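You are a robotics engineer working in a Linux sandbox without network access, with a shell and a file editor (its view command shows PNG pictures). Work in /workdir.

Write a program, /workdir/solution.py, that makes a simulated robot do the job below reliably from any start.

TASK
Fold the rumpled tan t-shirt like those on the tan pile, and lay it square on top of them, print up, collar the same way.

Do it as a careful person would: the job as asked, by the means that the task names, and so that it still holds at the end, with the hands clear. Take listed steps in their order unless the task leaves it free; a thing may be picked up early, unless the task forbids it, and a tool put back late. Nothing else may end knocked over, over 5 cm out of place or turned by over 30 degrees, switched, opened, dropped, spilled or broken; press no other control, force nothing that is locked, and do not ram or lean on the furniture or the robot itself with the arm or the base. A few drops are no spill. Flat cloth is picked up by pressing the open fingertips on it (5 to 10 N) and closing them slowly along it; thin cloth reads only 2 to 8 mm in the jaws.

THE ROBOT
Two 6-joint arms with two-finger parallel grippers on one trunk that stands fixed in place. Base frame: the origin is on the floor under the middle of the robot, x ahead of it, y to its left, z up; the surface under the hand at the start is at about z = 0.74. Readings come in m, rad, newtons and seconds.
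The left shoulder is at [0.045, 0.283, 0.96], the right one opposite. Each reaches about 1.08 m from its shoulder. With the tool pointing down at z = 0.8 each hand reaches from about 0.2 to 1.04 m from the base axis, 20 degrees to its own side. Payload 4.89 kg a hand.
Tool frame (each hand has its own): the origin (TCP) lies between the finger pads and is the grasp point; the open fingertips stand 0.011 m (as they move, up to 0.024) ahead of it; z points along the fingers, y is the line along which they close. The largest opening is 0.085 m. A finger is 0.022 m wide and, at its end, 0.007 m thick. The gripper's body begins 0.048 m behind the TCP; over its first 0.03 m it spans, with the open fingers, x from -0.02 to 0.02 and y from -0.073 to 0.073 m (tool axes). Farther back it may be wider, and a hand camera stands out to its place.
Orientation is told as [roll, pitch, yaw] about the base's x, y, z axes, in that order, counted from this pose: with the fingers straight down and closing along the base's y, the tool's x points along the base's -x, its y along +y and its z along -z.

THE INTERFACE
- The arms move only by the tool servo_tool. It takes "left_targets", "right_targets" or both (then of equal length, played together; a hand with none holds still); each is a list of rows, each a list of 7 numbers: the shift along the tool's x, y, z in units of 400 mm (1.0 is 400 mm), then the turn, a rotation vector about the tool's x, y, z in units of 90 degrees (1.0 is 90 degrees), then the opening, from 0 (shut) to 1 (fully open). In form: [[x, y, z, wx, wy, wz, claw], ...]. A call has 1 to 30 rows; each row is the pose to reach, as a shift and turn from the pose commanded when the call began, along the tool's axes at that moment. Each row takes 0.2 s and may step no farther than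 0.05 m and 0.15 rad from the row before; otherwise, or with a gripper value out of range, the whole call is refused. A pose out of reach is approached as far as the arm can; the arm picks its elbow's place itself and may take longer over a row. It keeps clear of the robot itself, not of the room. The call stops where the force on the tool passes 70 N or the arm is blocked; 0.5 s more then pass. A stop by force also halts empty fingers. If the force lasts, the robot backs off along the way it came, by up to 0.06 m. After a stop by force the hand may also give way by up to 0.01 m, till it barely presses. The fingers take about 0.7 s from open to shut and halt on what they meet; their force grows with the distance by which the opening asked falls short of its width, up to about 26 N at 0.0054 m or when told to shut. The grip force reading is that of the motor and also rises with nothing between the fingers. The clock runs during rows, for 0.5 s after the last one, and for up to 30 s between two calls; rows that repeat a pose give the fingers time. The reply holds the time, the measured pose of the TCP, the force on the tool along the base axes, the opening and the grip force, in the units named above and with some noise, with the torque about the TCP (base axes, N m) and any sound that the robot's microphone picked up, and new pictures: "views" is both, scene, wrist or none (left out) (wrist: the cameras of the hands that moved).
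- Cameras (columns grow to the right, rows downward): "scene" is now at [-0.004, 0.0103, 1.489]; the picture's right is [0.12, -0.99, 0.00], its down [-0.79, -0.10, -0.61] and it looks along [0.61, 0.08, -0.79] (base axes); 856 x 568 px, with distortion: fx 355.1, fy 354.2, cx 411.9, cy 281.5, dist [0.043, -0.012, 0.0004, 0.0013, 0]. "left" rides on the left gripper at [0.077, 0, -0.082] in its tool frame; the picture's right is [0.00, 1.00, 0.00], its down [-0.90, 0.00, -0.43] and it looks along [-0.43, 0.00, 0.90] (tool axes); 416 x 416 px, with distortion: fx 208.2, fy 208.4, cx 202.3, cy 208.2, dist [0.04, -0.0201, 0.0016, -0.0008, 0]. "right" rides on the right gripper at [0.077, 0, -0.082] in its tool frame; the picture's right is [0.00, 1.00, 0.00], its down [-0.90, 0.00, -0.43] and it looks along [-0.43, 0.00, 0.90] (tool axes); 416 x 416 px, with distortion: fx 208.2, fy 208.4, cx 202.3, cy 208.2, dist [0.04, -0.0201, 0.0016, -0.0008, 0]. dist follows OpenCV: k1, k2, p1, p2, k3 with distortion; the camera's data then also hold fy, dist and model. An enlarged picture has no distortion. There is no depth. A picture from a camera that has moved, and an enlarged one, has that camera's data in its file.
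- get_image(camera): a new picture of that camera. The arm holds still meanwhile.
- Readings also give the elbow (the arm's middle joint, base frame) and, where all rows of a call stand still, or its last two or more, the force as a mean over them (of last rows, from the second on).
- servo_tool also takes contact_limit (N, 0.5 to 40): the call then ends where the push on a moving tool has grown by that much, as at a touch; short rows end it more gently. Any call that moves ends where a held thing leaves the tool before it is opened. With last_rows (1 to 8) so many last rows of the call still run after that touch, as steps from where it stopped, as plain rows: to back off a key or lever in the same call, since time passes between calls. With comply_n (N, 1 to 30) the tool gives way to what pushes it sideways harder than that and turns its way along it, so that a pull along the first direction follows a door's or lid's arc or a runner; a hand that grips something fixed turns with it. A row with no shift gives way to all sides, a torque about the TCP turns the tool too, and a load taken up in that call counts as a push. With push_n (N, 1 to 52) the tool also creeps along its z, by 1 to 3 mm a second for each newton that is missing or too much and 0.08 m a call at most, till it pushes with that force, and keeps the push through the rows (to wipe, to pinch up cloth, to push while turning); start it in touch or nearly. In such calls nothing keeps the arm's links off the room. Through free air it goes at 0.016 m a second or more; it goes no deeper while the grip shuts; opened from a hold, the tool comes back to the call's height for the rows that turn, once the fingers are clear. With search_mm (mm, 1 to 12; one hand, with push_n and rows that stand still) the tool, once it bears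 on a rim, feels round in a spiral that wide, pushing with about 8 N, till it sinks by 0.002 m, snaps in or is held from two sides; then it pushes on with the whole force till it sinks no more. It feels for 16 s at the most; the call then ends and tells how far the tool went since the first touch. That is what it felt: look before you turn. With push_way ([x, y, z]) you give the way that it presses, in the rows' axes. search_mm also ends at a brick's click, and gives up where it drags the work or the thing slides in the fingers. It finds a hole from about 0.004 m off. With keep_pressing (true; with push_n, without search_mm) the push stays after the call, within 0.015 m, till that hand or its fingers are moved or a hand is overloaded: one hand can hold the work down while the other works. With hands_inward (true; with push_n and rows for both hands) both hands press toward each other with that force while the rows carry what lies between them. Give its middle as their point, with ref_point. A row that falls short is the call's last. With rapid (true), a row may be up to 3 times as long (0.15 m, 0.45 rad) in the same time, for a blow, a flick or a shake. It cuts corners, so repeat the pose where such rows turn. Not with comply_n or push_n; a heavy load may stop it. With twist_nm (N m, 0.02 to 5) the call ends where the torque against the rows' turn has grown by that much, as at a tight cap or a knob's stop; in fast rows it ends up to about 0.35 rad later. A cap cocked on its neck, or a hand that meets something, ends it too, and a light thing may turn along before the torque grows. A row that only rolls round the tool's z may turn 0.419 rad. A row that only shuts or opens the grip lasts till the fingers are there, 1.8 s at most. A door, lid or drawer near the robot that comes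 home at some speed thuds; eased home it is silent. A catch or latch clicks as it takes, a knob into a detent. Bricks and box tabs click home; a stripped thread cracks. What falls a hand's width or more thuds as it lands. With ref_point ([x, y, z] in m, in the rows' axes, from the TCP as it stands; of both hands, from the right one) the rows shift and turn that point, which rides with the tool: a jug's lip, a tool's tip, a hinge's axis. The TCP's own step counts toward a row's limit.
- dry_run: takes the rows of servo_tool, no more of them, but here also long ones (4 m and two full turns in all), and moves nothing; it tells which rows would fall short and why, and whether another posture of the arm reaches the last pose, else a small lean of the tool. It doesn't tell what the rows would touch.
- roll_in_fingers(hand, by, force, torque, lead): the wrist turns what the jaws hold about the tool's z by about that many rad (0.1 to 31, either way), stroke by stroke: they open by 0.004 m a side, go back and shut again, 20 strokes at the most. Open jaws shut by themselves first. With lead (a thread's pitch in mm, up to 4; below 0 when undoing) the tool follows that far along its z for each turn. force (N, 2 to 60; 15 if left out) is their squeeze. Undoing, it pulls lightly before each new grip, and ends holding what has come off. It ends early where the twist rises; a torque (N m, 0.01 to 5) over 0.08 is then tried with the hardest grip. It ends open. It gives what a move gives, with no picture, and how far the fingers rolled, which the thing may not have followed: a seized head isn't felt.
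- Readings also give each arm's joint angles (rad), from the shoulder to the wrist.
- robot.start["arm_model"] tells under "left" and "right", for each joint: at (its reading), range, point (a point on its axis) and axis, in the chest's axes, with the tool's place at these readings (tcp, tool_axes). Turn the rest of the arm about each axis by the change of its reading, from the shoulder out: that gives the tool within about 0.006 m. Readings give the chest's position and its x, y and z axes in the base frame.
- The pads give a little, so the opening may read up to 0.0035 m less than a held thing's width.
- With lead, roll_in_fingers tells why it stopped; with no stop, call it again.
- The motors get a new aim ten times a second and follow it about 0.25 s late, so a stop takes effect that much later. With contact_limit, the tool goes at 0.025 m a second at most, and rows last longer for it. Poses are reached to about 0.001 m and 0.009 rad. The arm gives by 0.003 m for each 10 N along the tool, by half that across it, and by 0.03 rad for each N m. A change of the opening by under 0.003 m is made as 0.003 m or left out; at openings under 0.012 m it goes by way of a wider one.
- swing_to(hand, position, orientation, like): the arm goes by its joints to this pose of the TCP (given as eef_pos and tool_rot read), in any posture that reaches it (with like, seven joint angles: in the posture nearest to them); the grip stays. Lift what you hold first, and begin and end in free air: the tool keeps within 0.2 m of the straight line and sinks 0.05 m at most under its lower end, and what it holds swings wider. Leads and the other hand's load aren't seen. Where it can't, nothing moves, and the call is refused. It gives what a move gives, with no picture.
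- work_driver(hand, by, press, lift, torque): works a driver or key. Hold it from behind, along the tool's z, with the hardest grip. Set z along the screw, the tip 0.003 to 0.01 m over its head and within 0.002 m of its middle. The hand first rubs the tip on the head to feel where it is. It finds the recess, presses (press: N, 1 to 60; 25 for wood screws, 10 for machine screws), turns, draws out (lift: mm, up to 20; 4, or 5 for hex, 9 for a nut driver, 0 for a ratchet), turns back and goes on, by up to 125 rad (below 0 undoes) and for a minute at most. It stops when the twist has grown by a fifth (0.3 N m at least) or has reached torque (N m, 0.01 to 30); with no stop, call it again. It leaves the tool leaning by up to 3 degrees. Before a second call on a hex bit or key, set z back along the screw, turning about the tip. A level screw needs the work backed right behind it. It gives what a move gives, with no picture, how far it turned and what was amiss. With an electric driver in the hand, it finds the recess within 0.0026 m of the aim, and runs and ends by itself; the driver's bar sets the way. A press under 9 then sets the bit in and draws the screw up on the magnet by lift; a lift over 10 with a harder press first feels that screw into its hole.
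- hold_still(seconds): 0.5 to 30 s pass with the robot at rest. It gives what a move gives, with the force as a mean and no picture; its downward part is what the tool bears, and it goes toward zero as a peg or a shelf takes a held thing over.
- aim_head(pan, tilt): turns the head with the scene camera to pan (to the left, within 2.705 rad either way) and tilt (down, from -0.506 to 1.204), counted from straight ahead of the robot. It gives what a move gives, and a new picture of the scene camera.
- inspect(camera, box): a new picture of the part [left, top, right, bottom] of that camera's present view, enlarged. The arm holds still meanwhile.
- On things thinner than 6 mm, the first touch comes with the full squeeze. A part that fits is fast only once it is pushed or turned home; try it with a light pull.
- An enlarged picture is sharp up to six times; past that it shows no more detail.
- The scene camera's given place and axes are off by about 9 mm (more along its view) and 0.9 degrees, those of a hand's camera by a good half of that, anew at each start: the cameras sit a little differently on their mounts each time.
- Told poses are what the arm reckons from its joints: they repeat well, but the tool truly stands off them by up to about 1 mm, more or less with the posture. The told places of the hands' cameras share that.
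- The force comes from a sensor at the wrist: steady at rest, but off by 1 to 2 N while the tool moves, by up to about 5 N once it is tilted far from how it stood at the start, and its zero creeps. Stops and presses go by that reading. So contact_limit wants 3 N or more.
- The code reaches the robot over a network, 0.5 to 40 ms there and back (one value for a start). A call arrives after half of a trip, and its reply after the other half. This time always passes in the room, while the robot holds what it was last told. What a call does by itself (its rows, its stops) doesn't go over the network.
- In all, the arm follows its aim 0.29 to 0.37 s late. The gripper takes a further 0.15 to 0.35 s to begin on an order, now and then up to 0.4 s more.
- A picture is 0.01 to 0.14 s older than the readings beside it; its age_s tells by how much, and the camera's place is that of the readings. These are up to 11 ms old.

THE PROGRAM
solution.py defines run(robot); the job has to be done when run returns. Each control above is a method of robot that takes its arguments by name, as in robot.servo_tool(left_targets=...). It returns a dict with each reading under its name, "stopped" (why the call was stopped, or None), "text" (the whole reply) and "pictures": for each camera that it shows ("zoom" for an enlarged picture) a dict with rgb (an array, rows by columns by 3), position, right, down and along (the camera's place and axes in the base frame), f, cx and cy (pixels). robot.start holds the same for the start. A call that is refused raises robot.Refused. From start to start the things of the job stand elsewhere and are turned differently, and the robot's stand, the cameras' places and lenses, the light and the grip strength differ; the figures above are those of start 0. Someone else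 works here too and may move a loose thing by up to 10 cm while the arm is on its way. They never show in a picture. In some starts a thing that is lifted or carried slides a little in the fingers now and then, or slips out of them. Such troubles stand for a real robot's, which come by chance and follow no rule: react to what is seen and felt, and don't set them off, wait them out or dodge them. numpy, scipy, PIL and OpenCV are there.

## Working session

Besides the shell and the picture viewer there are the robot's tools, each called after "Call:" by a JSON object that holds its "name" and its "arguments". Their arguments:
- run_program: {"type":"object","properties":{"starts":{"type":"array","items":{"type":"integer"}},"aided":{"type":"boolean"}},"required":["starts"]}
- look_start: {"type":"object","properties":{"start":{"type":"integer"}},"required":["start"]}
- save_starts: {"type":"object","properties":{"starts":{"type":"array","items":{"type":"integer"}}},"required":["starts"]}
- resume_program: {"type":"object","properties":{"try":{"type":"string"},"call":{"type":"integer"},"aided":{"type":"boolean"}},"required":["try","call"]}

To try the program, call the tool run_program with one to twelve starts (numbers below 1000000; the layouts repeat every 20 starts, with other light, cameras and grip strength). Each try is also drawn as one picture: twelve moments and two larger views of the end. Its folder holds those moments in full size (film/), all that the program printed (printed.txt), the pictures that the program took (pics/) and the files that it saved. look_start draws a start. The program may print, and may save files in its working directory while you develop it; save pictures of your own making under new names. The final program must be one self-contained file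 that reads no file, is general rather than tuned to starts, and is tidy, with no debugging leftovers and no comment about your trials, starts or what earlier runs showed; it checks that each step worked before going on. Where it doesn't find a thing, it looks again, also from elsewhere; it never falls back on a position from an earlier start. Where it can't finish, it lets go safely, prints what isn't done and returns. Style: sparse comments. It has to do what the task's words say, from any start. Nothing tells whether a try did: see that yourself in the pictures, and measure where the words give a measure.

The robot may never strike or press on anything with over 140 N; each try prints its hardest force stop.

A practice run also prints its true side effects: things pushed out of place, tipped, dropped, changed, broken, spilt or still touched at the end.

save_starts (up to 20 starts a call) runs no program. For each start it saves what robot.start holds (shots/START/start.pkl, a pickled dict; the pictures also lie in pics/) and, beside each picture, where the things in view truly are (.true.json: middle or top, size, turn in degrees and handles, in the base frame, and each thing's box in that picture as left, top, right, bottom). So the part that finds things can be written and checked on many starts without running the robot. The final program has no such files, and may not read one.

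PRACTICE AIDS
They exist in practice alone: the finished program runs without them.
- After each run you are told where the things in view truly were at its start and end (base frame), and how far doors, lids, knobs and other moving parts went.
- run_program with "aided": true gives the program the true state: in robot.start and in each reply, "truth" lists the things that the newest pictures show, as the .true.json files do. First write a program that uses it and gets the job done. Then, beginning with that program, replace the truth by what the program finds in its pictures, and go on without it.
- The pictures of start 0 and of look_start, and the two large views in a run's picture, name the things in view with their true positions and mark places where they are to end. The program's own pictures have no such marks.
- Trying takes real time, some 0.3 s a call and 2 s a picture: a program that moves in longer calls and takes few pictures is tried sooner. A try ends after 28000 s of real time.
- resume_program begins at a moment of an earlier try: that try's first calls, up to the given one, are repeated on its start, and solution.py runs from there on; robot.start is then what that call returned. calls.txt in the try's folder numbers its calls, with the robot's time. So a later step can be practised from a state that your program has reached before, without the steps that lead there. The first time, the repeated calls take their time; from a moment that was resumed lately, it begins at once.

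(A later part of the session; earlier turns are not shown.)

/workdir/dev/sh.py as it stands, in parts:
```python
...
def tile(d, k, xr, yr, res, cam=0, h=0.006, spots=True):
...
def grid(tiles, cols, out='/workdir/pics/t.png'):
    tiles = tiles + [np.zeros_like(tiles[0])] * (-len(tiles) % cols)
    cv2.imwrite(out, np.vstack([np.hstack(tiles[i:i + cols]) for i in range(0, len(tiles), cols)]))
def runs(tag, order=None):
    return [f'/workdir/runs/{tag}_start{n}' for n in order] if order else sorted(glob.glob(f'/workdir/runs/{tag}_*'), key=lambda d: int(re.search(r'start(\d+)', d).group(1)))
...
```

```bash
cd /workdir; cat dev/h_dev.py dev/r8.py dev/sh.py dev/t_cal.py dev/fake2.py
```

```text
# ---- dev harness ----
import pickle, time, traceback
KEYS = {0: 0.5077, 1: 0.6649, 2: 0.5792, 3: 0.5861, 4: 0.5961, 5: 0.5382, 6: 0.5582, 7: 0.5989, 8: 0.5277, 9: 0.5854, 10: 0.5611, 11: 0.5457, 12: 0.6034, 13: 0.6743, 14: 0.6708, 15: 0.5381, 16: 0.6681, 17: 0.5246, 18: 0.5241, 19: 0.6138}
V = {}
T0 = time.time()


def log(*a):
    with open("log.txt", "a") as f:
        print(*a, file=f)


class Spy:
    def __init__(self, robot):
        self.robot, self.start, self.Refused, self.n, self.last = robot, robot.start, robot.Refused, 0, robot.start

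    def __getattr__(self, name):
        def call(**k):
            stack = [f.name for f in traceback.extract_stack()[:-1] if f.name not in ("play", "run", "<module>", "call")][-4:]
            if name == "servo_tool" and "views" not in k and stack[-1] == "move" and stack[-2] in FILM:
                k["views"] = "scene"
            if name == "servo_tool" and stack[-2:] == ["hover", "travel"]:
                k["views"] = "both"
            r = self.last = getattr(self.robot, name)(**k)
            self.n += 1
            if name == "servo_tool":
                log(f"{self.n} {'/'.join(stack[-3:])} t={r['time_s']:.1f} real={time.time()-T0:.0f}", *[
                    f"| {h[0]} {np.round(r[h+'_eef_pos'], 3).tolist()} F={r[h+'_ft_force']} o={r[h+'_opening']*1000:.1f} g={r[h+'_grip_force']}" for h in HANDS], r["stopped"] or "", *[l for l in r.get("text", "").splitlines() if "short" in l or "reach" in l or "clear" in l][:2])
            return r
        return call


FILM = ("spread", "turn_over", "fold_side", "fold_in_half", "stack")
plain_look, plain_take = Job.look, Job.take


def look(self, *a, how=plain_look, **k):
    try:
        return how(self, *a, **k)
    finally:
        self.looks = getattr(self, "looks", -1) + 1
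        pickle.dump({"views": [(v.camera, dict(v.picture)) for v in self.views], "mounts": self.mounts, "truth": self.robot.last.get("truth")}, open(f"look_{self.looks}.pkl", "wb"))
        log(f"LOOK {self.looks} after call {self.robot.n}", [{k: t[k] for k in ("corners", "own_corners", "neck", "top_z")} for t in self.robot.last.get("truth", []) if t["name"] == "tan t-shirt"])


def note(self, name, *a):
    self.notes = getattr(self, "notes", 0) + 1
    pickle.dump({"views": [(v.camera, dict(v.picture)) for v in self.views], "mounts": self.mounts, "truth": self.robot.last.get("truth")}, open(f"look_{name}{self.notes}.pkl", "wb"))
    log("NOTE", name, *a, [t["own_corners"][:2] for t in self.robot.last.get("truth", []) if t["name"] == "tan t-shirt"])


Job.note = note


def take(self, spots, *a, **k):
    log(f"SPOTS {self.looks}", [[*np.round(xy, 4).tolist(), round(float(angle_of(axes[:, 1])), 2)] for xy, axes in spots.values()])
    return plain_take(self, spots, *a, **k)


plain_fit = fit_mounts


def fit_mounts(views):
    pickle.dump([(v.camera, dict(v.picture)) for v in views], open("survey.pkl", "wb"))
    return plain_fit(views)


Job.look, Job.take = look, take


def layout(robot):
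    return min(KEYS, key=lambda n: abs(KEYS[n] - robot.start["left_eef_pos"][0]))


ORDER = [0, 1, 2, 3, 4, 8, 13, 15, 5, 12, 19, 10]
OPTIONS = dict(
    u1=(0.19,), pull=(1.5,), u2=(0.153,), rise2=(0, 0.04), drag2=(0.03,), sweep2=(0.025, 0.025, 0),
    u3=(0.275, 0.31, "tip", "cuff"), twist3=(1,), taut3=(0.012, 0.012, 0.012, 0.012, 0.022, 0.022, 0.022, 0.022), arc3=(0.4,),
    slant4=(0.2,), bite4=(0.026,), taut4=(0.004,), hem=(0.05, 0.05, 0.05, 0.04, 0.04), arc4=(0.14,), sweep4=(0.03, 0.02),
    slant5=(0, 0, 0, 0.3, 0.3, -0.3, -0.3, 0, 0, 0, 0, 0), scoop=(0.2, 0.35, 0.1, 0.15, 0.25, 0.15, 0.3, 0.5, 0.3, 0.1, 0.2, 0.2),
    bite5=(0.035, 0.035, 0.04, 0.035, 0.035, 0.035, 0.035, 0.035, 0.03, 0.04, 0.03, 0.035), overlap=(0.013,), f5=(10,), taut5=(0.004,), tilt5=(0.3, 0.5), sweep5=(0.03,), pat=(0.025, 0.04))


def run(robot):
    n = ORDER.index(layout(robot))
    V.update({k: v[n % len(v)] for k, v in OPTIONS.items()})
    log(V)
    job = Job(Spy(robot))
    try:
        job.survey()
        p = job.pile
        log("PILE", p.height, p.size, p.frame.origin, p.frame.heading, "TABLE", job.table.near, job.table.far, job.table.left)
        job.look()
        frame = job.spread()
        for step in (job.turn_over, job.fold_side, job.fold_in_half, job.stack):
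            job.look()
            frame = step(frame)
        job.looks = 5
        job.look(how=Job.look_at_pile)
        job.pat()
        job.look(how=Job.look_at_pile)
    except (Trouble, robot.Refused) as e:
        print("trouble", e)
        log("TROUBLE", e)
import sys, glob, os, re, pickle, ast
exec(open('/workdir/dev/p_base.py').read() + open('/workdir/dev/p_see.py').read())
OFF = {5: (.05, -.05), 9: (.05, -.05), 6: (.05, 0), 10: (0, .05), 11: (0, -.05), 12: (.1, .1), 18: (.1, .05), 19: (.1, 0), 7: (.1, 0)}
def views(d, k):
    L = pickle.load(open(f'{d}/look_{k}.pkl', 'rb'))
    return [View(c, p, L['mounts'][c]) for c, p in L['views']]
def tile(d, k, xr, yr, res, cam=0, h=0.006, spots=True):
    n = int(re.search(r'start(\d+)', d).group(1)) % 20; off = np.array(OFF.get(n, (0, 0)))
    X, Y = np.meshgrid(np.arange(xr[1], xr[0], -res), np.arange(yr[1], yr[0], -res), indexing='ij')
    cells = (np.dstack([X, Y]) + off).astype('f4')
    if not os.path.exists(f'{d}/look_{k}.pkl'): return np.zeros(X.shape + (3,), 'u1')
    im = views(d, k)[cam].plan(h, cells)[0][..., ::-1].astype('f4')
    im = np.clip(im * min(2, 200 / np.percentile(im[..., 1], 90)), 0, 255).astype('u1')
    px = lambda p: tuple(((np.array([xr[1], yr[1]]) + off - p) / res)[::-1].round().astype(int).tolist())
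    for line in open(d + '/log.txt') if spots else ():
        if line.startswith(f'SPOTS {k} '):
            for x, y, a in ast.literal_eval(line.split(' ', 2)[2]):
                cv2.line(im, px(vec(x, y) - .0175 * unit(a)), px(vec(x, y) + .0175 * unit(a)), (0, 0, 255), 1)
    if yr[0] < -.6 and h > .02:
        cv2.rectangle(im, px(off + (.516 + .186, -.563 + .143)), px(off + (.516 - .186, -.563 - .143)), (255, 255, 0), 1)
    cv2.putText(im, f"{os.path.basename(d).replace('_start', ' ')} #{k}", (4, im.shape[0] - 5), 0, .5, (255, 255, 255))
    return im
def grid(tiles, cols, out='/workdir/pics/t.png'):
    tiles = tiles + [np.zeros_like(tiles[0])] * (-len(tiles) % cols)
    cv2.imwrite(out, np.vstack([np.hstack(tiles[i:i + cols]) for i in range(0, len(tiles), cols)]))
def runs(tag, order=None):
    return [f'/workdir/runs/{tag}_start{n}' for n in order] if order else sorted(glob.glob(f'/workdir/runs/{tag}_*'), key=lambda d: int(re.search(r'start(\d+)', d).group(1)))
ORDER = [0, 1, 2, 3, 4, 8, 13, 15, 5, 12, 19, 10]
def table_of(d):
    L = pickle.load(open(f'{d}/look_0.pkl', 'rb'))
    S = [View(c, p, L['mounts'][c]) for c, p in pickle.load(open(f'{d}/survey.pkl', 'rb'))]
    t = Table(S[0]); t.cloth(S, .02); return t
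def off_of(d): return np.array(OFF.get(int(re.search(r'start(\d+)', d).group(1)) % 20, (0, 0)))
def shape_of(d, k, t=None, h=.003):
    t = t or table_of(d); o = off_of(d)
    pile = polygon(o + [(.3, -.74), (.73, -.74), (.73, -.395), (.3, -.395)])
    return Shape(patches(t.cloth(views(d, k), h) & ~pile, .02)[0])
def variants(d): return ast.literal_eval(open(d + '/log.txt').readline())
import json
from PIL import Image
def pic(f):
    j=json.load(open(f[:-4]+'.json')); j['rgb']=np.array(Image.open(f).convert('RGB'))
    return {k:(np.array(v) if isinstance(v,list) else v) for k,v in j.items()}
exec(open('/workdir/dev/sh.py').read())
def points(S, rays):
    w = rays.any(-1) * 1.0
    d = np.einsum("vij,kvj->kvi", np.array([v.axes for v in S]), rays); o = np.array([v.origin for v in S])
    A = (np.eye(3) - d[..., :, None] * d[..., None, :]) * w[..., None, None]
    p = np.linalg.solve(A.sum(1), np.einsum("kvij,vj->ki", A, o)[..., None])[..., 0]
    g = p[:, None] - o
    return p, length((g - d * (g * d).sum(-1, keepdims=True)) * w[..., None]).max(1)
if __name__ == '__main__':
  T = []
  for d in runs('008', [39, 20, 30]):
    M = pickle.load(open(f'{d}/look_0.pkl', 'rb'))['mounts']
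    S = [View(c, p, M[c]) for c, p in pickle.load(open(f'{d}/survey.pkl', 'rb'))]
    print(d[-2:], *[(M[c] / MOUNT_SPREAD[i]).round(1).tolist() for i, c in enumerate(CAMERAS)])
    rays = shared_rays(S, 16); p, e = points(S, rays)
    im = np.ascontiguousarray(S[0].plan(0.005)[0][..., ::-1])
    for q, r in zip(p, e):
        cv2.putText(im, f'{(q[2]-TABLE)*1000:.0f}', tuple(to_px(q[:2]).astype(int).tolist()), 0, .35, (0, 0, 255) if r > .0015 else (255, 0, 0))
    T.append(im[70:640, 120:980]); print(np.percentile(e, [25, 50, 75, 90]).round(4))
  grid(T, 2)
import sys, pickle, os, numpy as np, importlib.util, types
sys.path.insert(0, '/workdir/dev')
from scipy.spatial.transform import Rotation as Rot
import kin
spec = importlib.util.spec_from_file_location('sol', '/workdir/solution.py'); m = importlib.util.module_from_spec(spec); spec.loader.exec_module(m)
OFF = {5: (.05, -.05), 9: (.05, -.05), 6: (.05, 0), 10: (0, .05), 11: (0, -.05), 12: (.1, .1), 18: (.1, .05), 19: (.1, 0), 7: (.1, 0)}
VERB = '-v' in sys.argv
class Fake:
    Refused = RuntimeError
    def __init__(self, n):
        self.start = pickle.load(open(f'/workdir/shots/{n}/start.pkl', 'rb')); self.s = dict(self.start); self.n = 0
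        self.P = {h: (np.array(self.s[h+'_eef_pos']), kin.ori()) for h in kin.HANDS}; self.q6 = {}
    def servo_tool(self, **k):
        self.n += 1; rows = {}; self.s = dict(self.s)
        for h in kin.HANDS:
            t = k.get(h + '_targets')
            if t:
                p, R = self.P[h]; rows[h] = [(p + R @ np.array(r[:3]) * .4, R @ Rot.from_rotvec(np.array(r[3:6]) * np.pi / 2).as_matrix()) for r in t]
                for a, b in zip([(p, R)] + rows[h], rows[h]):
                    if np.linalg.norm(a[0]-b[0]) > .0485 or Rot.from_matrix(a[1].T @ b[1]).magnitude() > .14: print('  STEP', self.n, h, np.linalg.norm(a[0]-b[0]), Rot.from_matrix(a[1].T @ b[1]).magnitude())
                n = len(t); self.s[h+'_opening'] = max(t[-1][6] * .085, .004)
        worst = (9,); st = q6 = 0; q5 = 9; lean = 0; mn = 9
        for i in range(n):
            for h in rows: self.P[h] = rows[h][i]
            L = {h: kin.links(h, *self.P[h]) for h in kin.HANDS}
            worst = min(worst, kin.clear(L['left'][0], L['right'][0]) + (i,)); st = max(st, *[L[h][1] for h in L]); q6 = max(q6, *[abs(L[h][2]) for h in L])
            mn = min(mn, *[L[h][1] for h in L]); q5 = min(q5, *[np.sin(L[h][3]) for h in L])
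        import traceback
        where = '/'.join([f.name for f in traceback.extract_stack() if f.name not in ('play', 'run', '<module>', 'call', 'servo_tool', 'move', 'travel', 'wrapped')][-2:])
        if VERB or worst[0] < 0.04 or st > 0.806 or q6 > 2.85 or q5 < .4 or mn < .16: print(f'  {self.n} {where} n={n} clear {worst[0]:.3f} {worst[1:]} st {mn:.3f}..{st:.3f} q6 {q6:.2f} sinq5 {q5:.2f}', *[f'{self.P[h][0].round(2)} {np.degrees(np.arccos(min(1,-self.P[h][1][2,2]))):.0f}' for h in kin.HANDS])
        self.s['time_s'] += n * .2 + .5
        for h in kin.HANDS:
            p, R = self.P[h]
            self.s[h+'_ft_force'] = [0, 0, k.get('push_n', 0)]
            self.s[h+'_eef_pos'] = list(p); self.s[h+'_tool_rot'] = list(Rot.from_matrix(R @ kin.DOWN).as_euler('xyz'))
        if 'tauten' in where:
            self.pull = getattr(self, 'pull', 0) + .35; self.s['right_ft_force'] = [0, self.pull**2, 0]
        return self.s
    def aim_head(self, **k): return self.s
    def inspect(self, **k): return {'pictures': {'zoom': self.start['pictures']['scene']}}
TOP = [(0, .018), (.04, .014), (.06, .009), (.079, 0), (.088, .01), (.098, .019), (.125, .032), (.14, .037)]
FULL = TOP + [(.205, .07), (.36, .19), (.29, .3), (.235, .27), (.235, .688)]
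def shape(frame, left, right):
    u, v = np.array(left + [(-a, b) for a, b in right[::-1]]).T
    return m.Shape(m.polygon(frame.xy(u, v)))
os.makedirs('/tmp/fake', exist_ok=True); os.chdir('/tmp/fake')
import json
for n in map(int, [a for a in sys.argv[1:] if a != '-v']):
    d = np.array(OFF.get(n, (0, 0))); print('start', n, d)
    t = [t for t in json.load(open(f'/workdir/shots/{n}/pics/000_scene.true.json'))['things'] if t['name'] == 'tan t-shirt'][0]
    a, c = np.array(t['own_corners'][2:4]); yaw = np.arctan2(-(c - a)[0], (c - a)[1]) - 0.045
    table = types.SimpleNamespace(near=.27+d[0], far=.977+d[0], left=.437+d[1], right=-.762+d[1], cloth=lambda *a, **k: state['shape'].mask, tone=lambda v, h: (state["shape"].mask * 0., state['shape'].mask | True))
    pile = types.SimpleNamespace(height=.037, size=[.272, .349], frame=m.Frame(d + (.696, -.563), 0.02), mask=m.polygon(d + [(.34, -.7), (.69, -.7), (.69, -.43), (.34, -.43)]))
    state = {'shape': shape(m.Frame(np.array(t['neck'][:2]) + .017 * m.unit(yaw), yaw), FULL[:-1] + [(.2, .35)], FULL[:-1] + [(.2, .35)])}
    m.fit_mounts = lambda views: {c: np.zeros(6) for c in m.CAMERAS}; m.Table = lambda v: table
    def find_pile(self, *a): self.views_from({"right": m.camera_over(d + (.516, -.563), 0.5, np.pi/2)}); self.pile = pile
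    m.Job.find_pile = find_pile
    if not hasattr(m, 'orig'): m.orig = {k: getattr(m.Job, k) for k in m.FILM}
    S = TOP + [(.14, .688)]; Q = TOP + [(.14, .36)]
    for name, (l, r) in zip(m.FILM, ((FULL, FULL), (FULL, S), (S, S), (Q, Q))):
        def wrapped(self, *a, name=name, l=l, r=r):
            f = m.orig[name](self, *a); state['shape'] = shape(f, l, r); return f
        setattr(m.Job, name, wrapped)
    f = Fake(n); m.run(f); print('  time', round(f.s['time_s']), 'calls', f.n)
```

```bash
cd /workdir; ls runs | tr '\n' ' '; cat runs/008_start20/log.txt | cut -c1-230 | head -90
```

```text
002_start0 003_start0 003_start3 003_start4 004_start0 004_start1 004_start2 004_start3 004_start4 005_start0 005_start1 005_start13 005_start15 005_start16 005_start17 005_start2 005_start3 005_start4 005_start8 006_start0 006_start1 006_start10 006_start12 006_start13 006_start15 006_start19 006_start2 006_start3 006_start4 006_start5 006_start8 007_start0 007_start1 007_start10 007_start12 007_start13 007_start15 007_start19 007_start2 007_start3 007_start4 007_start5 007_start8 008_start20 008_start21 008_start22 008_start23 008_start24 008_start25 008_start28 008_start30 008_start32 008_start33 008_start35 008_start39 {'u1': 0.19, 'pull': 1.5, 'u2': 0.153, 'rise2': 0.04, 'drag2': 0.03, 'sweep2': 0.025, 'u3': 0.31, 'twist3': 1, 'taut3': 0.012, 'arc3': 0.4, 'slant4': 0.2, 'bite4': 0.026, 'taut4': 0.004, 'hem': 0.05, 'arc4': 0.14, 'sweep4': 0.02, 
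2 survey/views_from/travel t=3.2 real=6 | l [0.476, 0.26, 1.158] F=[-0.1, 0.4, 0.0] o=85.2 g=0.1 | r [0.477, -0.28, 1.158] F=[0.2, 0.2, -0.2] o=85.2 g=0.1 
4 survey/views_from/travel t=6.1 real=13 | l [0.612, 0.121, 1.018] F=[0.3, 1.1, -0.5] o=85.2 g=0.1 | r [0.56, -0.261, 1.018] F=[-0.1, -0.3, -0.2] o=85.2 g=0.0 
5 survey/views_from/travel t=9.0 real=19 | l [0.618, 0.146, 1.078] F=[-0.3, 0.5, -0.7] o=85.2 g=0.0 | r [0.599, -0.501, 1.078] F=[-0.3, 0.2, -0.4] o=85.2 g=0.0 
6 survey/views_from/travel t=13.1 real=25 | l [0.589, -0.021, 0.989] F=[-0.1, 0.7, -0.1] o=85.2 g=0.0 | r [0.54, -0.437, 1.018] F=[-0.3, -0.4, -0.3] o=85.2 g=0.0 
7 find_pile/views_from/travel t=19.1 real=36 | l [0.589, -0.021, 0.989] F=[0.1, 0.8, -0.1] o=85.2 g=0.1 | r [0.508, -0.538, 1.158] F=[0.4, 0.3, -0.2] o=85.2 g=0.0 
PILE 0.034 [0.2866770625114441, 0.35697126388549805] [ 0.69112837 -0.5582628 ] 0.006802393258348527 TABLE 0.2759999930858612 0.9750000238418579 0.4350000023841858
8 look/views_from/travel t=22.1 real=41 | l [0.673, 0.219, 1.158] F=[-0.7, 0.4, -0.5] o=85.2 g=0.0 | r [0.677, -0.198, 1.159] F=[0.5, -0.5, -0.1] o=85.2 g=0.1 
LOOK 0 after call 9 [{'corners': [[0.555, -0.3, 0.742], [0.795, 0.122, 0.742], [0.526, 0.321, 0.742], [0.4, 0.0, 0.75]], 'own_corners': [[0.628, -0.031, 0.764], [0.432, 0.141, 0.764], [0.579, -0.287, 0.741], [0.553, 0.323, 0.741]]
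SPOTS 0 [[0.69, 0.2361, 2.27], [0.7298, -0.0862, 1.03]]
10 take/hover/travel t=26.8 real=50 | l [0.692, 0.237, 0.832] F=[0.0, 1.0, 0.0] o=40.1 g=0.0 | r [0.731, -0.085, 0.834] F=[-0.1, 0.0, 0.0] o=40.1 g=0.0 
11 take/pinch/move t=28.5 real=56 | l [0.691, 0.237, 0.768] F=[0.0, 0.6, -0.4] o=40.1 g=0.0 | r [0.731, -0.085, 0.767] F=[0.0, -0.3, 0.1] o=40.1 g=0.0 
12 pinch/press/stay t=29.7 real=72 | l [0.692, 0.237, 0.764] F=[-2.5, 1.0, 10.5] o=40.3 g=2.0 | r [0.731, -0.084, 0.765] F=[-2.1, -0.5, 11.0] o=40.3 g=1.4 
13 pinch/grip/stay t=35.4 real=209 | l [0.692, 0.237, 0.766] F=[0.8, -1.4, 8.5] o=4.1 g=4.2 | r [0.731, -0.085, 0.766] F=[-0.2, -0.6, 7.5] o=4.3 g=5.7 
14 _run_code/spread/move t=40.6 real=335 | l [0.57, 0.343, 1.383] F=[0.2, 2.9, -0.9] o=1.9 g=32.2 | r [0.298, 0.184, 1.439] F=[0.6, -3.0, -1.2] o=4.3 g=4.8 
15 _run_code/spread/move t=46.1 real=416 | l [0.829, -0.14, 0.776] F=[0.1, 0.8, -0.5] o=1.9 g=32.4 | r [0.585, -0.333, 0.777] F=[-0.5, 0.6, 0.7] o=4.3 g=4.3 
16 let_go/grip/stay t=47.5 real=433 | l [0.829, -0.14, 0.776] F=[0.0, 1.2, -0.6] o=25.2 g=0.0 | r [0.585, -0.333, 0.777] F=[-0.8, -0.2, -0.1] o=25.2 g=0.1 
17 spread/let_go/move t=49.0 real=441 | l [0.826, -0.134, 0.865] F=[-0.3, 1.6, -1.0] o=25.2 g=0.1 | r [0.582, -0.327, 0.866] F=[-0.7, -0.3, -0.3] o=25.2 g=0.1 
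18 look/views_from/travel t=55.0 real=450 | l [0.674, 0.218, 1.159] F=[-0.4, 0.6, -0.2] o=25.2 g=0.2 | r [0.675, -0.198, 1.159] F=[0.0, -0.3, 0.1] o=25.2 g=0.0 
LOOK 1 after call 19 [{'corners': [[0.579, -0.354, 0.751], [0.849, -0.151, 0.757], [0.512, 0.365, 0.754], [0.295, 0.135, 0.744]], 'own_corners': [[0.512, 0.362, 0.742], [0.332, 0.203, 0.748], [0.472, -0.218, 0.741], [0.84, 0.016, 
SPOTS 1 [[0.5267, 0.3403, 0.49], [0.8071, -0.1777, 0.49]]
20 take/hover/travel t=60.2 real=461 | l [0.526, 0.34, 0.833] F=[-0.2, 0.7, 0.2] o=35.3 g=0.1 | r [0.808, -0.176, 0.834] F=[-0.1, 0.1, -0.1] o=35.3 g=0.1 
21 take/pinch/move t=61.9 real=477 | l [0.527, 0.34, 0.768] F=[-0.1, 0.5, 0.3] o=35.3 g=0.3 | r [0.808, -0.177, 0.767] F=[0.1, 0.0, 0.4] o=35.3 g=0.0 
22 pinch/press/stay t=63.2 real=505 | l [0.527, 0.34, 0.766] F=[-0.8, 1.2, 9.1] o=35.5 g=1.4 | r [0.808, -0.176, 0.765] F=[-1.1, 0.1, 9.3] o=35.5 g=1.1 
23 pinch/grip/stay t=64.8 real=545 | l [0.526, 0.34, 0.767] F=[-1.9, 0.0, 8.7] o=2.4 g=32.2 | r [0.809, -0.176, 0.766] F=[0.3, -0.5, 7.5] o=3.1 g=32.4 
24 _run_code/turn_over/move t=69.0 real=659 | l [0.856, 0.266, 1.325] F=[1.3, -0.4, -1.3] o=2.4 g=31.7 | r [0.882, -0.324, 1.284] F=[-0.6, -1.8, -1.1] o=3.1 g=31.9 
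25 turn_over/tauten/stay t=70.3 real=679 | l [0.856, 0.266, 1.325] F=[0.5, 0.3, -0.8] o=2.4 g=32.1 | r [0.882, -0.324, 1.285] F=[-0.4, -2.3, -1.1] o=3.1 g=31.6 
26 turn_over/tauten/move t=71.5 real=697 | l [0.856, 0.276, 1.326] F=[0.6, -0.5, -0.8] o=2.4 g=31.4 | r [0.882, -0.324, 1.285] F=[-0.2, -2.2, -0.9] o=3.1 g=31.9 
27 turn_over/tauten/move t=72.8 real=716 | l [0.855, 0.286, 1.326] F=[1.1, -0.2, -0.7] o=2.4 g=31.5 | r [0.882, -0.324, 1.285] F=[-0.1, -1.9, -0.9] o=3.1 g=32.0 
28 turn_over/tauten/move t=74.0 real=733 | l [0.854, 0.296, 1.327] F=[1.0, -0.2, -0.9] o=2.4 g=31.8 | r [0.882, -0.324, 1.285] F=[-0.3, -1.6, -0.2] o=3.1 g=31.9 
29 turn_over/tauten/move t=75.2 real=750 | l [0.855, 0.306, 1.328] F=[0.8, -1.2, -1.0] o=2.4 g=31.6 | r [0.882, -0.324, 1.285] F=[0.0, -0.8, -0.4] o=3.1 g=32.1 
30 _run_code/turn_over/move t=79.5 real=835 | l [0.32, 0.307, 0.804] F=[0.4, -1.5, -0.4] o=2.4 g=31.8 | r [0.373, -0.323, 0.781] F=[0.1, 2.1, -0.1] o=3.1 g=32.6 
31 _run_code/turn_over/move t=81.2 real=868 | l [0.426, 0.299, 0.783] F=[-1.0, 0.2, 0.0] o=2.4 g=32.0 | r [0.373, -0.323, 0.781] F=[0.1, 0.7, -0.2] o=3.1 g=31.6 
32 let_go/grip/stay t=82.4 real=892 | l [0.426, 0.299, 0.782] F=[-0.3, 0.6, 0.2] o=19.7 g=0.0 | r [0.373, -0.323, 0.781] F=[0.2, 0.1, -0.2] o=19.9 g=0.1 
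33 turn_over/let_go/move t=84.7 real=919 | l [0.426, 0.299, 0.872] F=[-0.3, 0.5, -0.7] o=19.7 g=0.0 | r [0.348, -0.323, 0.87] F=[0.0, -0.1, 0.0] o=19.9 g=0.1 
34 look/views_from/travel t=90.3 real=929 | l [0.674, 0.219, 1.159] F=[-0.3, 0.7, 0.0] o=19.7 g=0.1 | r [0.677, -0.197, 1.156] F=[0.1, 0.0, -0.2] o=19.9 g=0.1 
LOOK 2 after call 35 [{'corners': [[0.363, -0.347, 0.75], [0.859, -0.227, 0.743], [0.745, 0.304, 0.755], [0.362, 0.315, 0.753]], 'own_corners': [[0.442, 0.317, 0.753], [0.742, 0.304, 0.742], [0.85, -0.236, 0.745], [0.522, -0.182, 
SPOTS 2 [[0.7352, 0.2853, 0.01], [0.8076, -0.2429, 0.6]]
36 take/hover/travel t=95.3 real=939 | l [0.736, 0.285, 0.833] F=[-0.1, 0.8, 0.2] o=35.5 g=0.0 | r [0.807, -0.244, 0.832] F=[0.0, -0.2, 0.2] o=35.3 g=0.0 
37 take/pinch/move t=96.9 real=949 | l [0.736, 0.285, 0.767] F=[0.1, 0.9, 0.6] o=35.5 g=0.1 | r [0.808, -0.244, 0.767] F=[0.1, 0.0, 0.3] o=35.3 g=0.0 
38 pinch/press/stay t=98.2 real=970 | l [0.736, 0.285, 0.765] F=[-0.8, 0.5, 9.3] o=36.0 g=0.6 | r [0.808, -0.244, 0.765] F=[-1.8, -0.4, 9.1] o=35.5 g=1.3 
39 pinch/grip/stay t=99.6 real=998 | l [0.736, 0.285, 0.766] F=[-1.7, -0.8, 7.9] o=2.9 g=32.0 | r [0.808, -0.244, 0.767] F=[1.0, 1.1, 7.5] o=3.6 g=31.9 
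40 _run_code/fold_side/move t=103.0 real=1055 | l [0.554, 0.284, 0.782] F=[-0.1, 0.4, 0.5] o=2.9 g=31.5 | r [0.487, -0.245, 0.782] F=[0.5, 0.1, 0.8] o=3.6 g=31.7 
41 let_go/grip/stay t=104.7 real=1075 | l [0.554, 0.284, 0.782] F=[-0.3, 0.5, 0.3] o=24.7 g=0.1 | r [0.487, -0.246, 0.782] F=[0.1, 0.0, -0.2] o=25.7 g=0.0 
42 fold_side/let_go/move t=106.1 real=1088 | l [0.554, 0.284, 0.872] F=[0.3, 0.9, -0.3] o=24.7 g=0.0 | r [0.487, -0.246, 0.872] F=[0.4, 0.2, -0.4] o=25.7 g=0.0 
43 look/views_from/travel t=112.7 real=1097 | l [0.676, 0.217, 1.157] F=[-0.1, 1.1, -0.5] o=24.7 g=0.1 | r [0.677, -0.197, 1.157] F=[0.1, 0.1, -0.4] o=25.7 g=0.0 
LOOK 3 after call 44 [{'corners': [[0.368, -0.344, 0.747], [0.626, -0.349, 0.745], [0.639, 0.309, 0.751], [0.37, 0.316, 0.754]], 'own_corners': [[0.457, 0.316, 0.752], [0.553, 0.3, 0.759], [0.507, -0.268, 0.752], [0.527, -0.18, 0.
SPOTS 3 [[0.6152, -0.3405, 2.98], [0.3785, -0.3315, 0.24]]
45 take/hover/travel t=118.3 real=1108 | l [0.614, -0.336, 0.835] F=[0.0, 1.2, -0.4] o=32.9 g=0.0 | r [0.377, -0.331, 0.835] F=[0.4, -0.3, 0.1] o=33.6 g=0.0 
46 take/pinch/move t=120.0 real=1116 | l [0.614, -0.336, 0.771] F=[0.3, 1.8, 0.2] o=32.9 g=0.1 | r [0.378, -0.332, 0.768] F=[0.1, 0.0, 0.2] o=33.6 g=0.1 
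47 pinch/press/stay t=121.2 real=1132 | l [0.614, -0.338, 0.767] F=[0.0, 2.8, 7.6] o=33.1 g=1.1 | r [0.379, -0.331, 0.765] F=[0.2, -0.3, 9.6] o=34.1 g=0.9 
48 take/take/pinch t=122.7 real=1153 | l [0.605, -0.337, 0.768] F=[1.8, 1.2, 8.0] o=12.5 g=1.0 | r [0.387, -0.329, 0.766] F=[-2.3, -0.5, 8.8] o=12.7 g=0.6 
49 pinch/grip/stay t=124.5 real=1184 | l [0.604, -0.337, 0.768] F=[-1.4, 2.5, 8.4] o=4.3 g=31.9 | r [0.387, -0.329, 0.766] F=[1.1, 0.2, 8.2] o=4.1 g=32.0 
50 _run_code/fold_in_half/move t=130.4 real=1292 | l [0.62, 0.346, 0.783] F=[-1.1, 0.5, 0.2] o=3.6 g=31.6 | r [0.392, 0.312, 0.782] F=[1.6, -0.7, 0.4] o=3.6 g=32.0 
51 let_go/grip/stay t=131.8 real=1311 | l [0.62, 0.346, 0.783] F=[0.1, 0.8, -0.1] o=19.7 g=0.0 | r [0.393, 0.312, 0.781] F=[0.6, -0.4, 0.1] o=19.7 g=0.0 
52 lay_down/let_go/move t=133.9 real=1331 | l [0.646, 0.351, 0.872] F=[-0.2, 0.5, -0.5] o=19.7 g=0.1 | r [0.373, 0.309, 0.87] F=[1.2, -0.5, -0.3] o=19.7 g=0.1 
53 look/views_from/travel t=137.8 real=1336 | l [0.676, 0.218, 1.158] F=[-0.2, 0.6, -0.3] o=19.7 g=0.0 | r [0.674, -0.198, 1.159] F=[-0.5, 0.3, -0.3] o=19.7 g=0.0 
LOOK 4 after call 54 [{'corners': [[0.355, 0.026, 0.763], [0.647, 0.017, 0.747], [0.623, 0.356, 0.761], [0.38, 0.339, 0.758]], 'own_corners': [[0.459, 0.318, 0.747], [0.548, 0.302, 0.759], [0.545, 0.138, 0.753], [0.499, 0.172, 0.7
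SPOTS 4 [[0.38, 0.289, 0.04], [0.6321, 0.2983, 0.04]]
55 take/hover/travel t=145.2 real=1347 | l [0.374, 0.283, 0.829] F=[0.6, -0.5, 0.1] o=58.8 g=0.0 | r [0.642, 0.289, 0.828] F=[2.2, 0.5, -0.3] o=57.6 g=0.0 
56 take/pinch/move t=147.6 real=1365 | l [0.375, 0.282, 0.777] F=[0.0, -0.4, 0.0] o=58.8 g=0.0 | r [0.642, 0.29, 0.777] F=[2.8, 0.3, 0.0] o=57.6 g=0.1 
57 pinch/press/stay t=149.0 real=1381 | l [0.376, 0.284, 0.771] F=[-2.7, -2.5, 7.5] o=59.3 g=2.7 | r [0.64, 0.293, 0.771] F=[4.5, -2.8, 5.7] o=58.3 g=1.9 
58 pinch/press/stay t=150.2 real=1394 | l [0.376, 0.284, 0.771] F=[-3.0, -2.9, 7.9] o=59.3 g=2.1 | r [0.64, 0.293, 0.771] F=[5.1, -2.5, 6.6] o=58.8 g=2.5 
59 take/take/pinch t=152.9 real=1443 | l [0.396, 0.284, 0.769] F=[-1.1, -1.4, 6.9] o=12.7 g=3.9 | r [0.619, 0.291, 0.77] F=[4.1, 1.2, 9.5] o=14.4 g=5.3 
60 pinch/grip/stay t=155.2 real=1495 | l [0.398, 0.284, 0.769] F=[1.1, -0.7, 9.9] o=7.9 g=31.6 | r [0.618, 0.291, 0.772] F=[2.1, 1.0, 11.6] o=7.2 g=25.8 
61 stack/take_all_layers/move t=156.8 real=1531 | l [0.4, 0.225, 0.866] F=[0.7, 0.3, -0.1] o=7.7 g=30.5 | r [0.619, 0.231, 0.865] F=[1.9, 0.7, -1.2] o=6.5 g=23.1 
NOTE lifted [(1.0, 533), (0.71, 523)] [[[0.449, 0.277, 0.804], [0.553, 0.251, 0.831]]]
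HELD {'left': (np.float64(0.09146663717281522), np.float64(0.08151488146183727)), 'right': (np.float64(-0.11325505473864385), np.float64(0.07883560042200842))} size 0.3620000000000006
62 _run_code/stack/move t=163.9 real=1669 | l [0.335, -0.443, 1.112] F=[0.5, 3.4, -1.3] o=7.2 g=29.1 | r [0.329, -0.666, 1.117] F=[0.2, -0.1, -0.5] o=6.0 g=22.4 
63 _run_code/stack/move t=167.6 real=1789 | l [0.61, -0.441, 0.814] F=[0.7, 2.4, -0.2] o=7.2 g=28.4 | r [0.612, -0.675, 0.814] F=[0.3, -1.2, 1.8] o=6.0 g=22.2 
64 let_go/grip/stay t=169.8 real=1825 | l [0.61, -0.441, 0.814] F=[0.9, 2.7, -0.8] o=19.9 g=0.3 | r [0.612, -0.676, 0.813] F=[1.6, -1.5, 0.2] o=19.9 g=0.3 
65 lay_down/let_go/move t=172.0 real=1857 | l [0.608, -0.394, 0.897] F=[0.4, 2.6, -1.3] o=19.9 g=0.0 | r [0.612, -0.721, 0.899] F=[1.9, -0.9, -0.6] o=19.9 g=0.1 
66 look_at_pile/views_from/travel t=179.0 real=1865 | l [0.536, 0.226, 1.102] F=[-0.5, 0.9, -0.6] o=19.9 g=0.0 | r [0.514, -0.432, 1.073] F=[-0.2, -0.3, -0.4] o=19.9 g=0.1 
67 look_at_pile/views_from/travel t=181.4 real=1869 | l [0.55, 0.172, 1.158] F=[-0.6, 0.3, -0.3] o=19.9 g=0.0 | r [0.511, -0.528, 1.107] F=[-0.2, -0.2, 0.3] o=19.9 g=0.1 
68 look_at_pile/views_from/travel t=187.1 real=1875 | l [0.55, 0.173, 1.158] F=[-0.4, 0.9, 0.0] o=19.9 g=0.1 | r [0.51, -0.28, 0.893] F=[-1.0, 0.3, -0.2] o=19.9 g=0.0 
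69 look_at_pile/views_from/travel t=189.6 real=1879 | l [0.55, 0.173, 1.158] F=[0.2, 0.8, 0.1] o=19.9 g=0.1 | r [0.745, -0.454, 0.894] F=[0.3, 2.8, -0.3] o=19.9 g=0.0 
LOOK 6 after call 70 [{'corners': [[0.66, -0.683, 0.786], [0.656, -0.415, 0.794], [0.348, -0.389, 0.788], [0.327, -0.69, 0.791]], 'own_corners': [[0.624, -0.498, 0.781], [0.593, -0.592, 0.789], [0.441, -0.611, 0.799], [0.47, -0.53
71 _run_code/pat/travel t=194.7 real=1885 | l [0.55, 0.173, 1.158] F=[0.0, 0.9, -0.4] o=19.9 g=0.1 | r [0.371, -0.559, 0.904] F=[0.2, 0.3, -0.3] o=60.0 g=0.1 
72 _run_code/pat/move t=200.2 real=1927 | l [0.55, 0.172, 1.158] F=[-0.1, 0.1, -0.4] o=19.9 g=0.0 | r [0.372, -0.652, 0.873] F=[0.0, 0.0, -0.4] o=60.0 g=0.0 
73 look_at_pile/views_from/travel t=203.4 real=1935 | l [0.55, 0.174, 1.159] F=[0.0, 0.7, 0.0] o=19.9 g=0.1 | r [0.511, -0.527, 1.108] F=[-0.3, -0.3, -0.2] o=60.0 g=0.0 
74 look_at_pile/views_from/travel t=209.2 real=1942 | l [0.52, 0.299, 1.022] F=[0.1, 0.9, -0.5] o=19.9 g=0.1 | r [0.511, -0.279, 0.896] F=[-0.9, 0.3, 0.4] o=60.0 g=0.0 
75 look_at_pile/views_from/travel t=211.9 real=1946 | l [0.52, 0.299, 1.022] F=[-0.5, 1.0, -0.2] o=19.9 g=0.0 | r [0.744, -0.455, 0.894] F=[1.5, 2.9, -0.7] o=60.0 g=0.0 
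LOOK 7 after call 76 [{'corners': [[0.66, -0.683, 0.786], [0.656, -0.414, 0.794], [0.347, -0.389, 0.782], [0.325, -0.69, 0.787]], 'own_corners': [[0.624, -0.498, 0.781], [0.593, -0.592, 0.789], [0.441, -0.611, 0.798], [0.47, -0.53
```

```bash
cd /workdir; cat > /tmp/a.py <<'E'
exec(open('/workdir/dev/sh.py').read())
T=[]
for d in runs('008',[20,22,23]):
    for k in (0,1,2,3,4):
        T.append(tile(d,k,(0.25,1.0),(-0.45,0.47),0.0028))
grid(T,5)
T=[tile(d,6,(0.28,0.74),(-0.79,-0.34),0.0012,cam=1,h=.06) for d in runs('008',[20,22,23,24,25,33])]
grid(T,3,'/workdir/pics/t2.png')
E
python /tmp/a.py; cat runs/008_start20/printed.txt | tail -20; ls runs/008_start20
```

```text
calls.txt
film
film.png
log.txt
look_0.pkl
look_1.pkl
look_2.pkl
look_3.pkl
look_4.pkl
look_6.pkl
look_7.pkl
look_lifted1.pkl
pics
printed.txt
solution.py
survey.pkl
```

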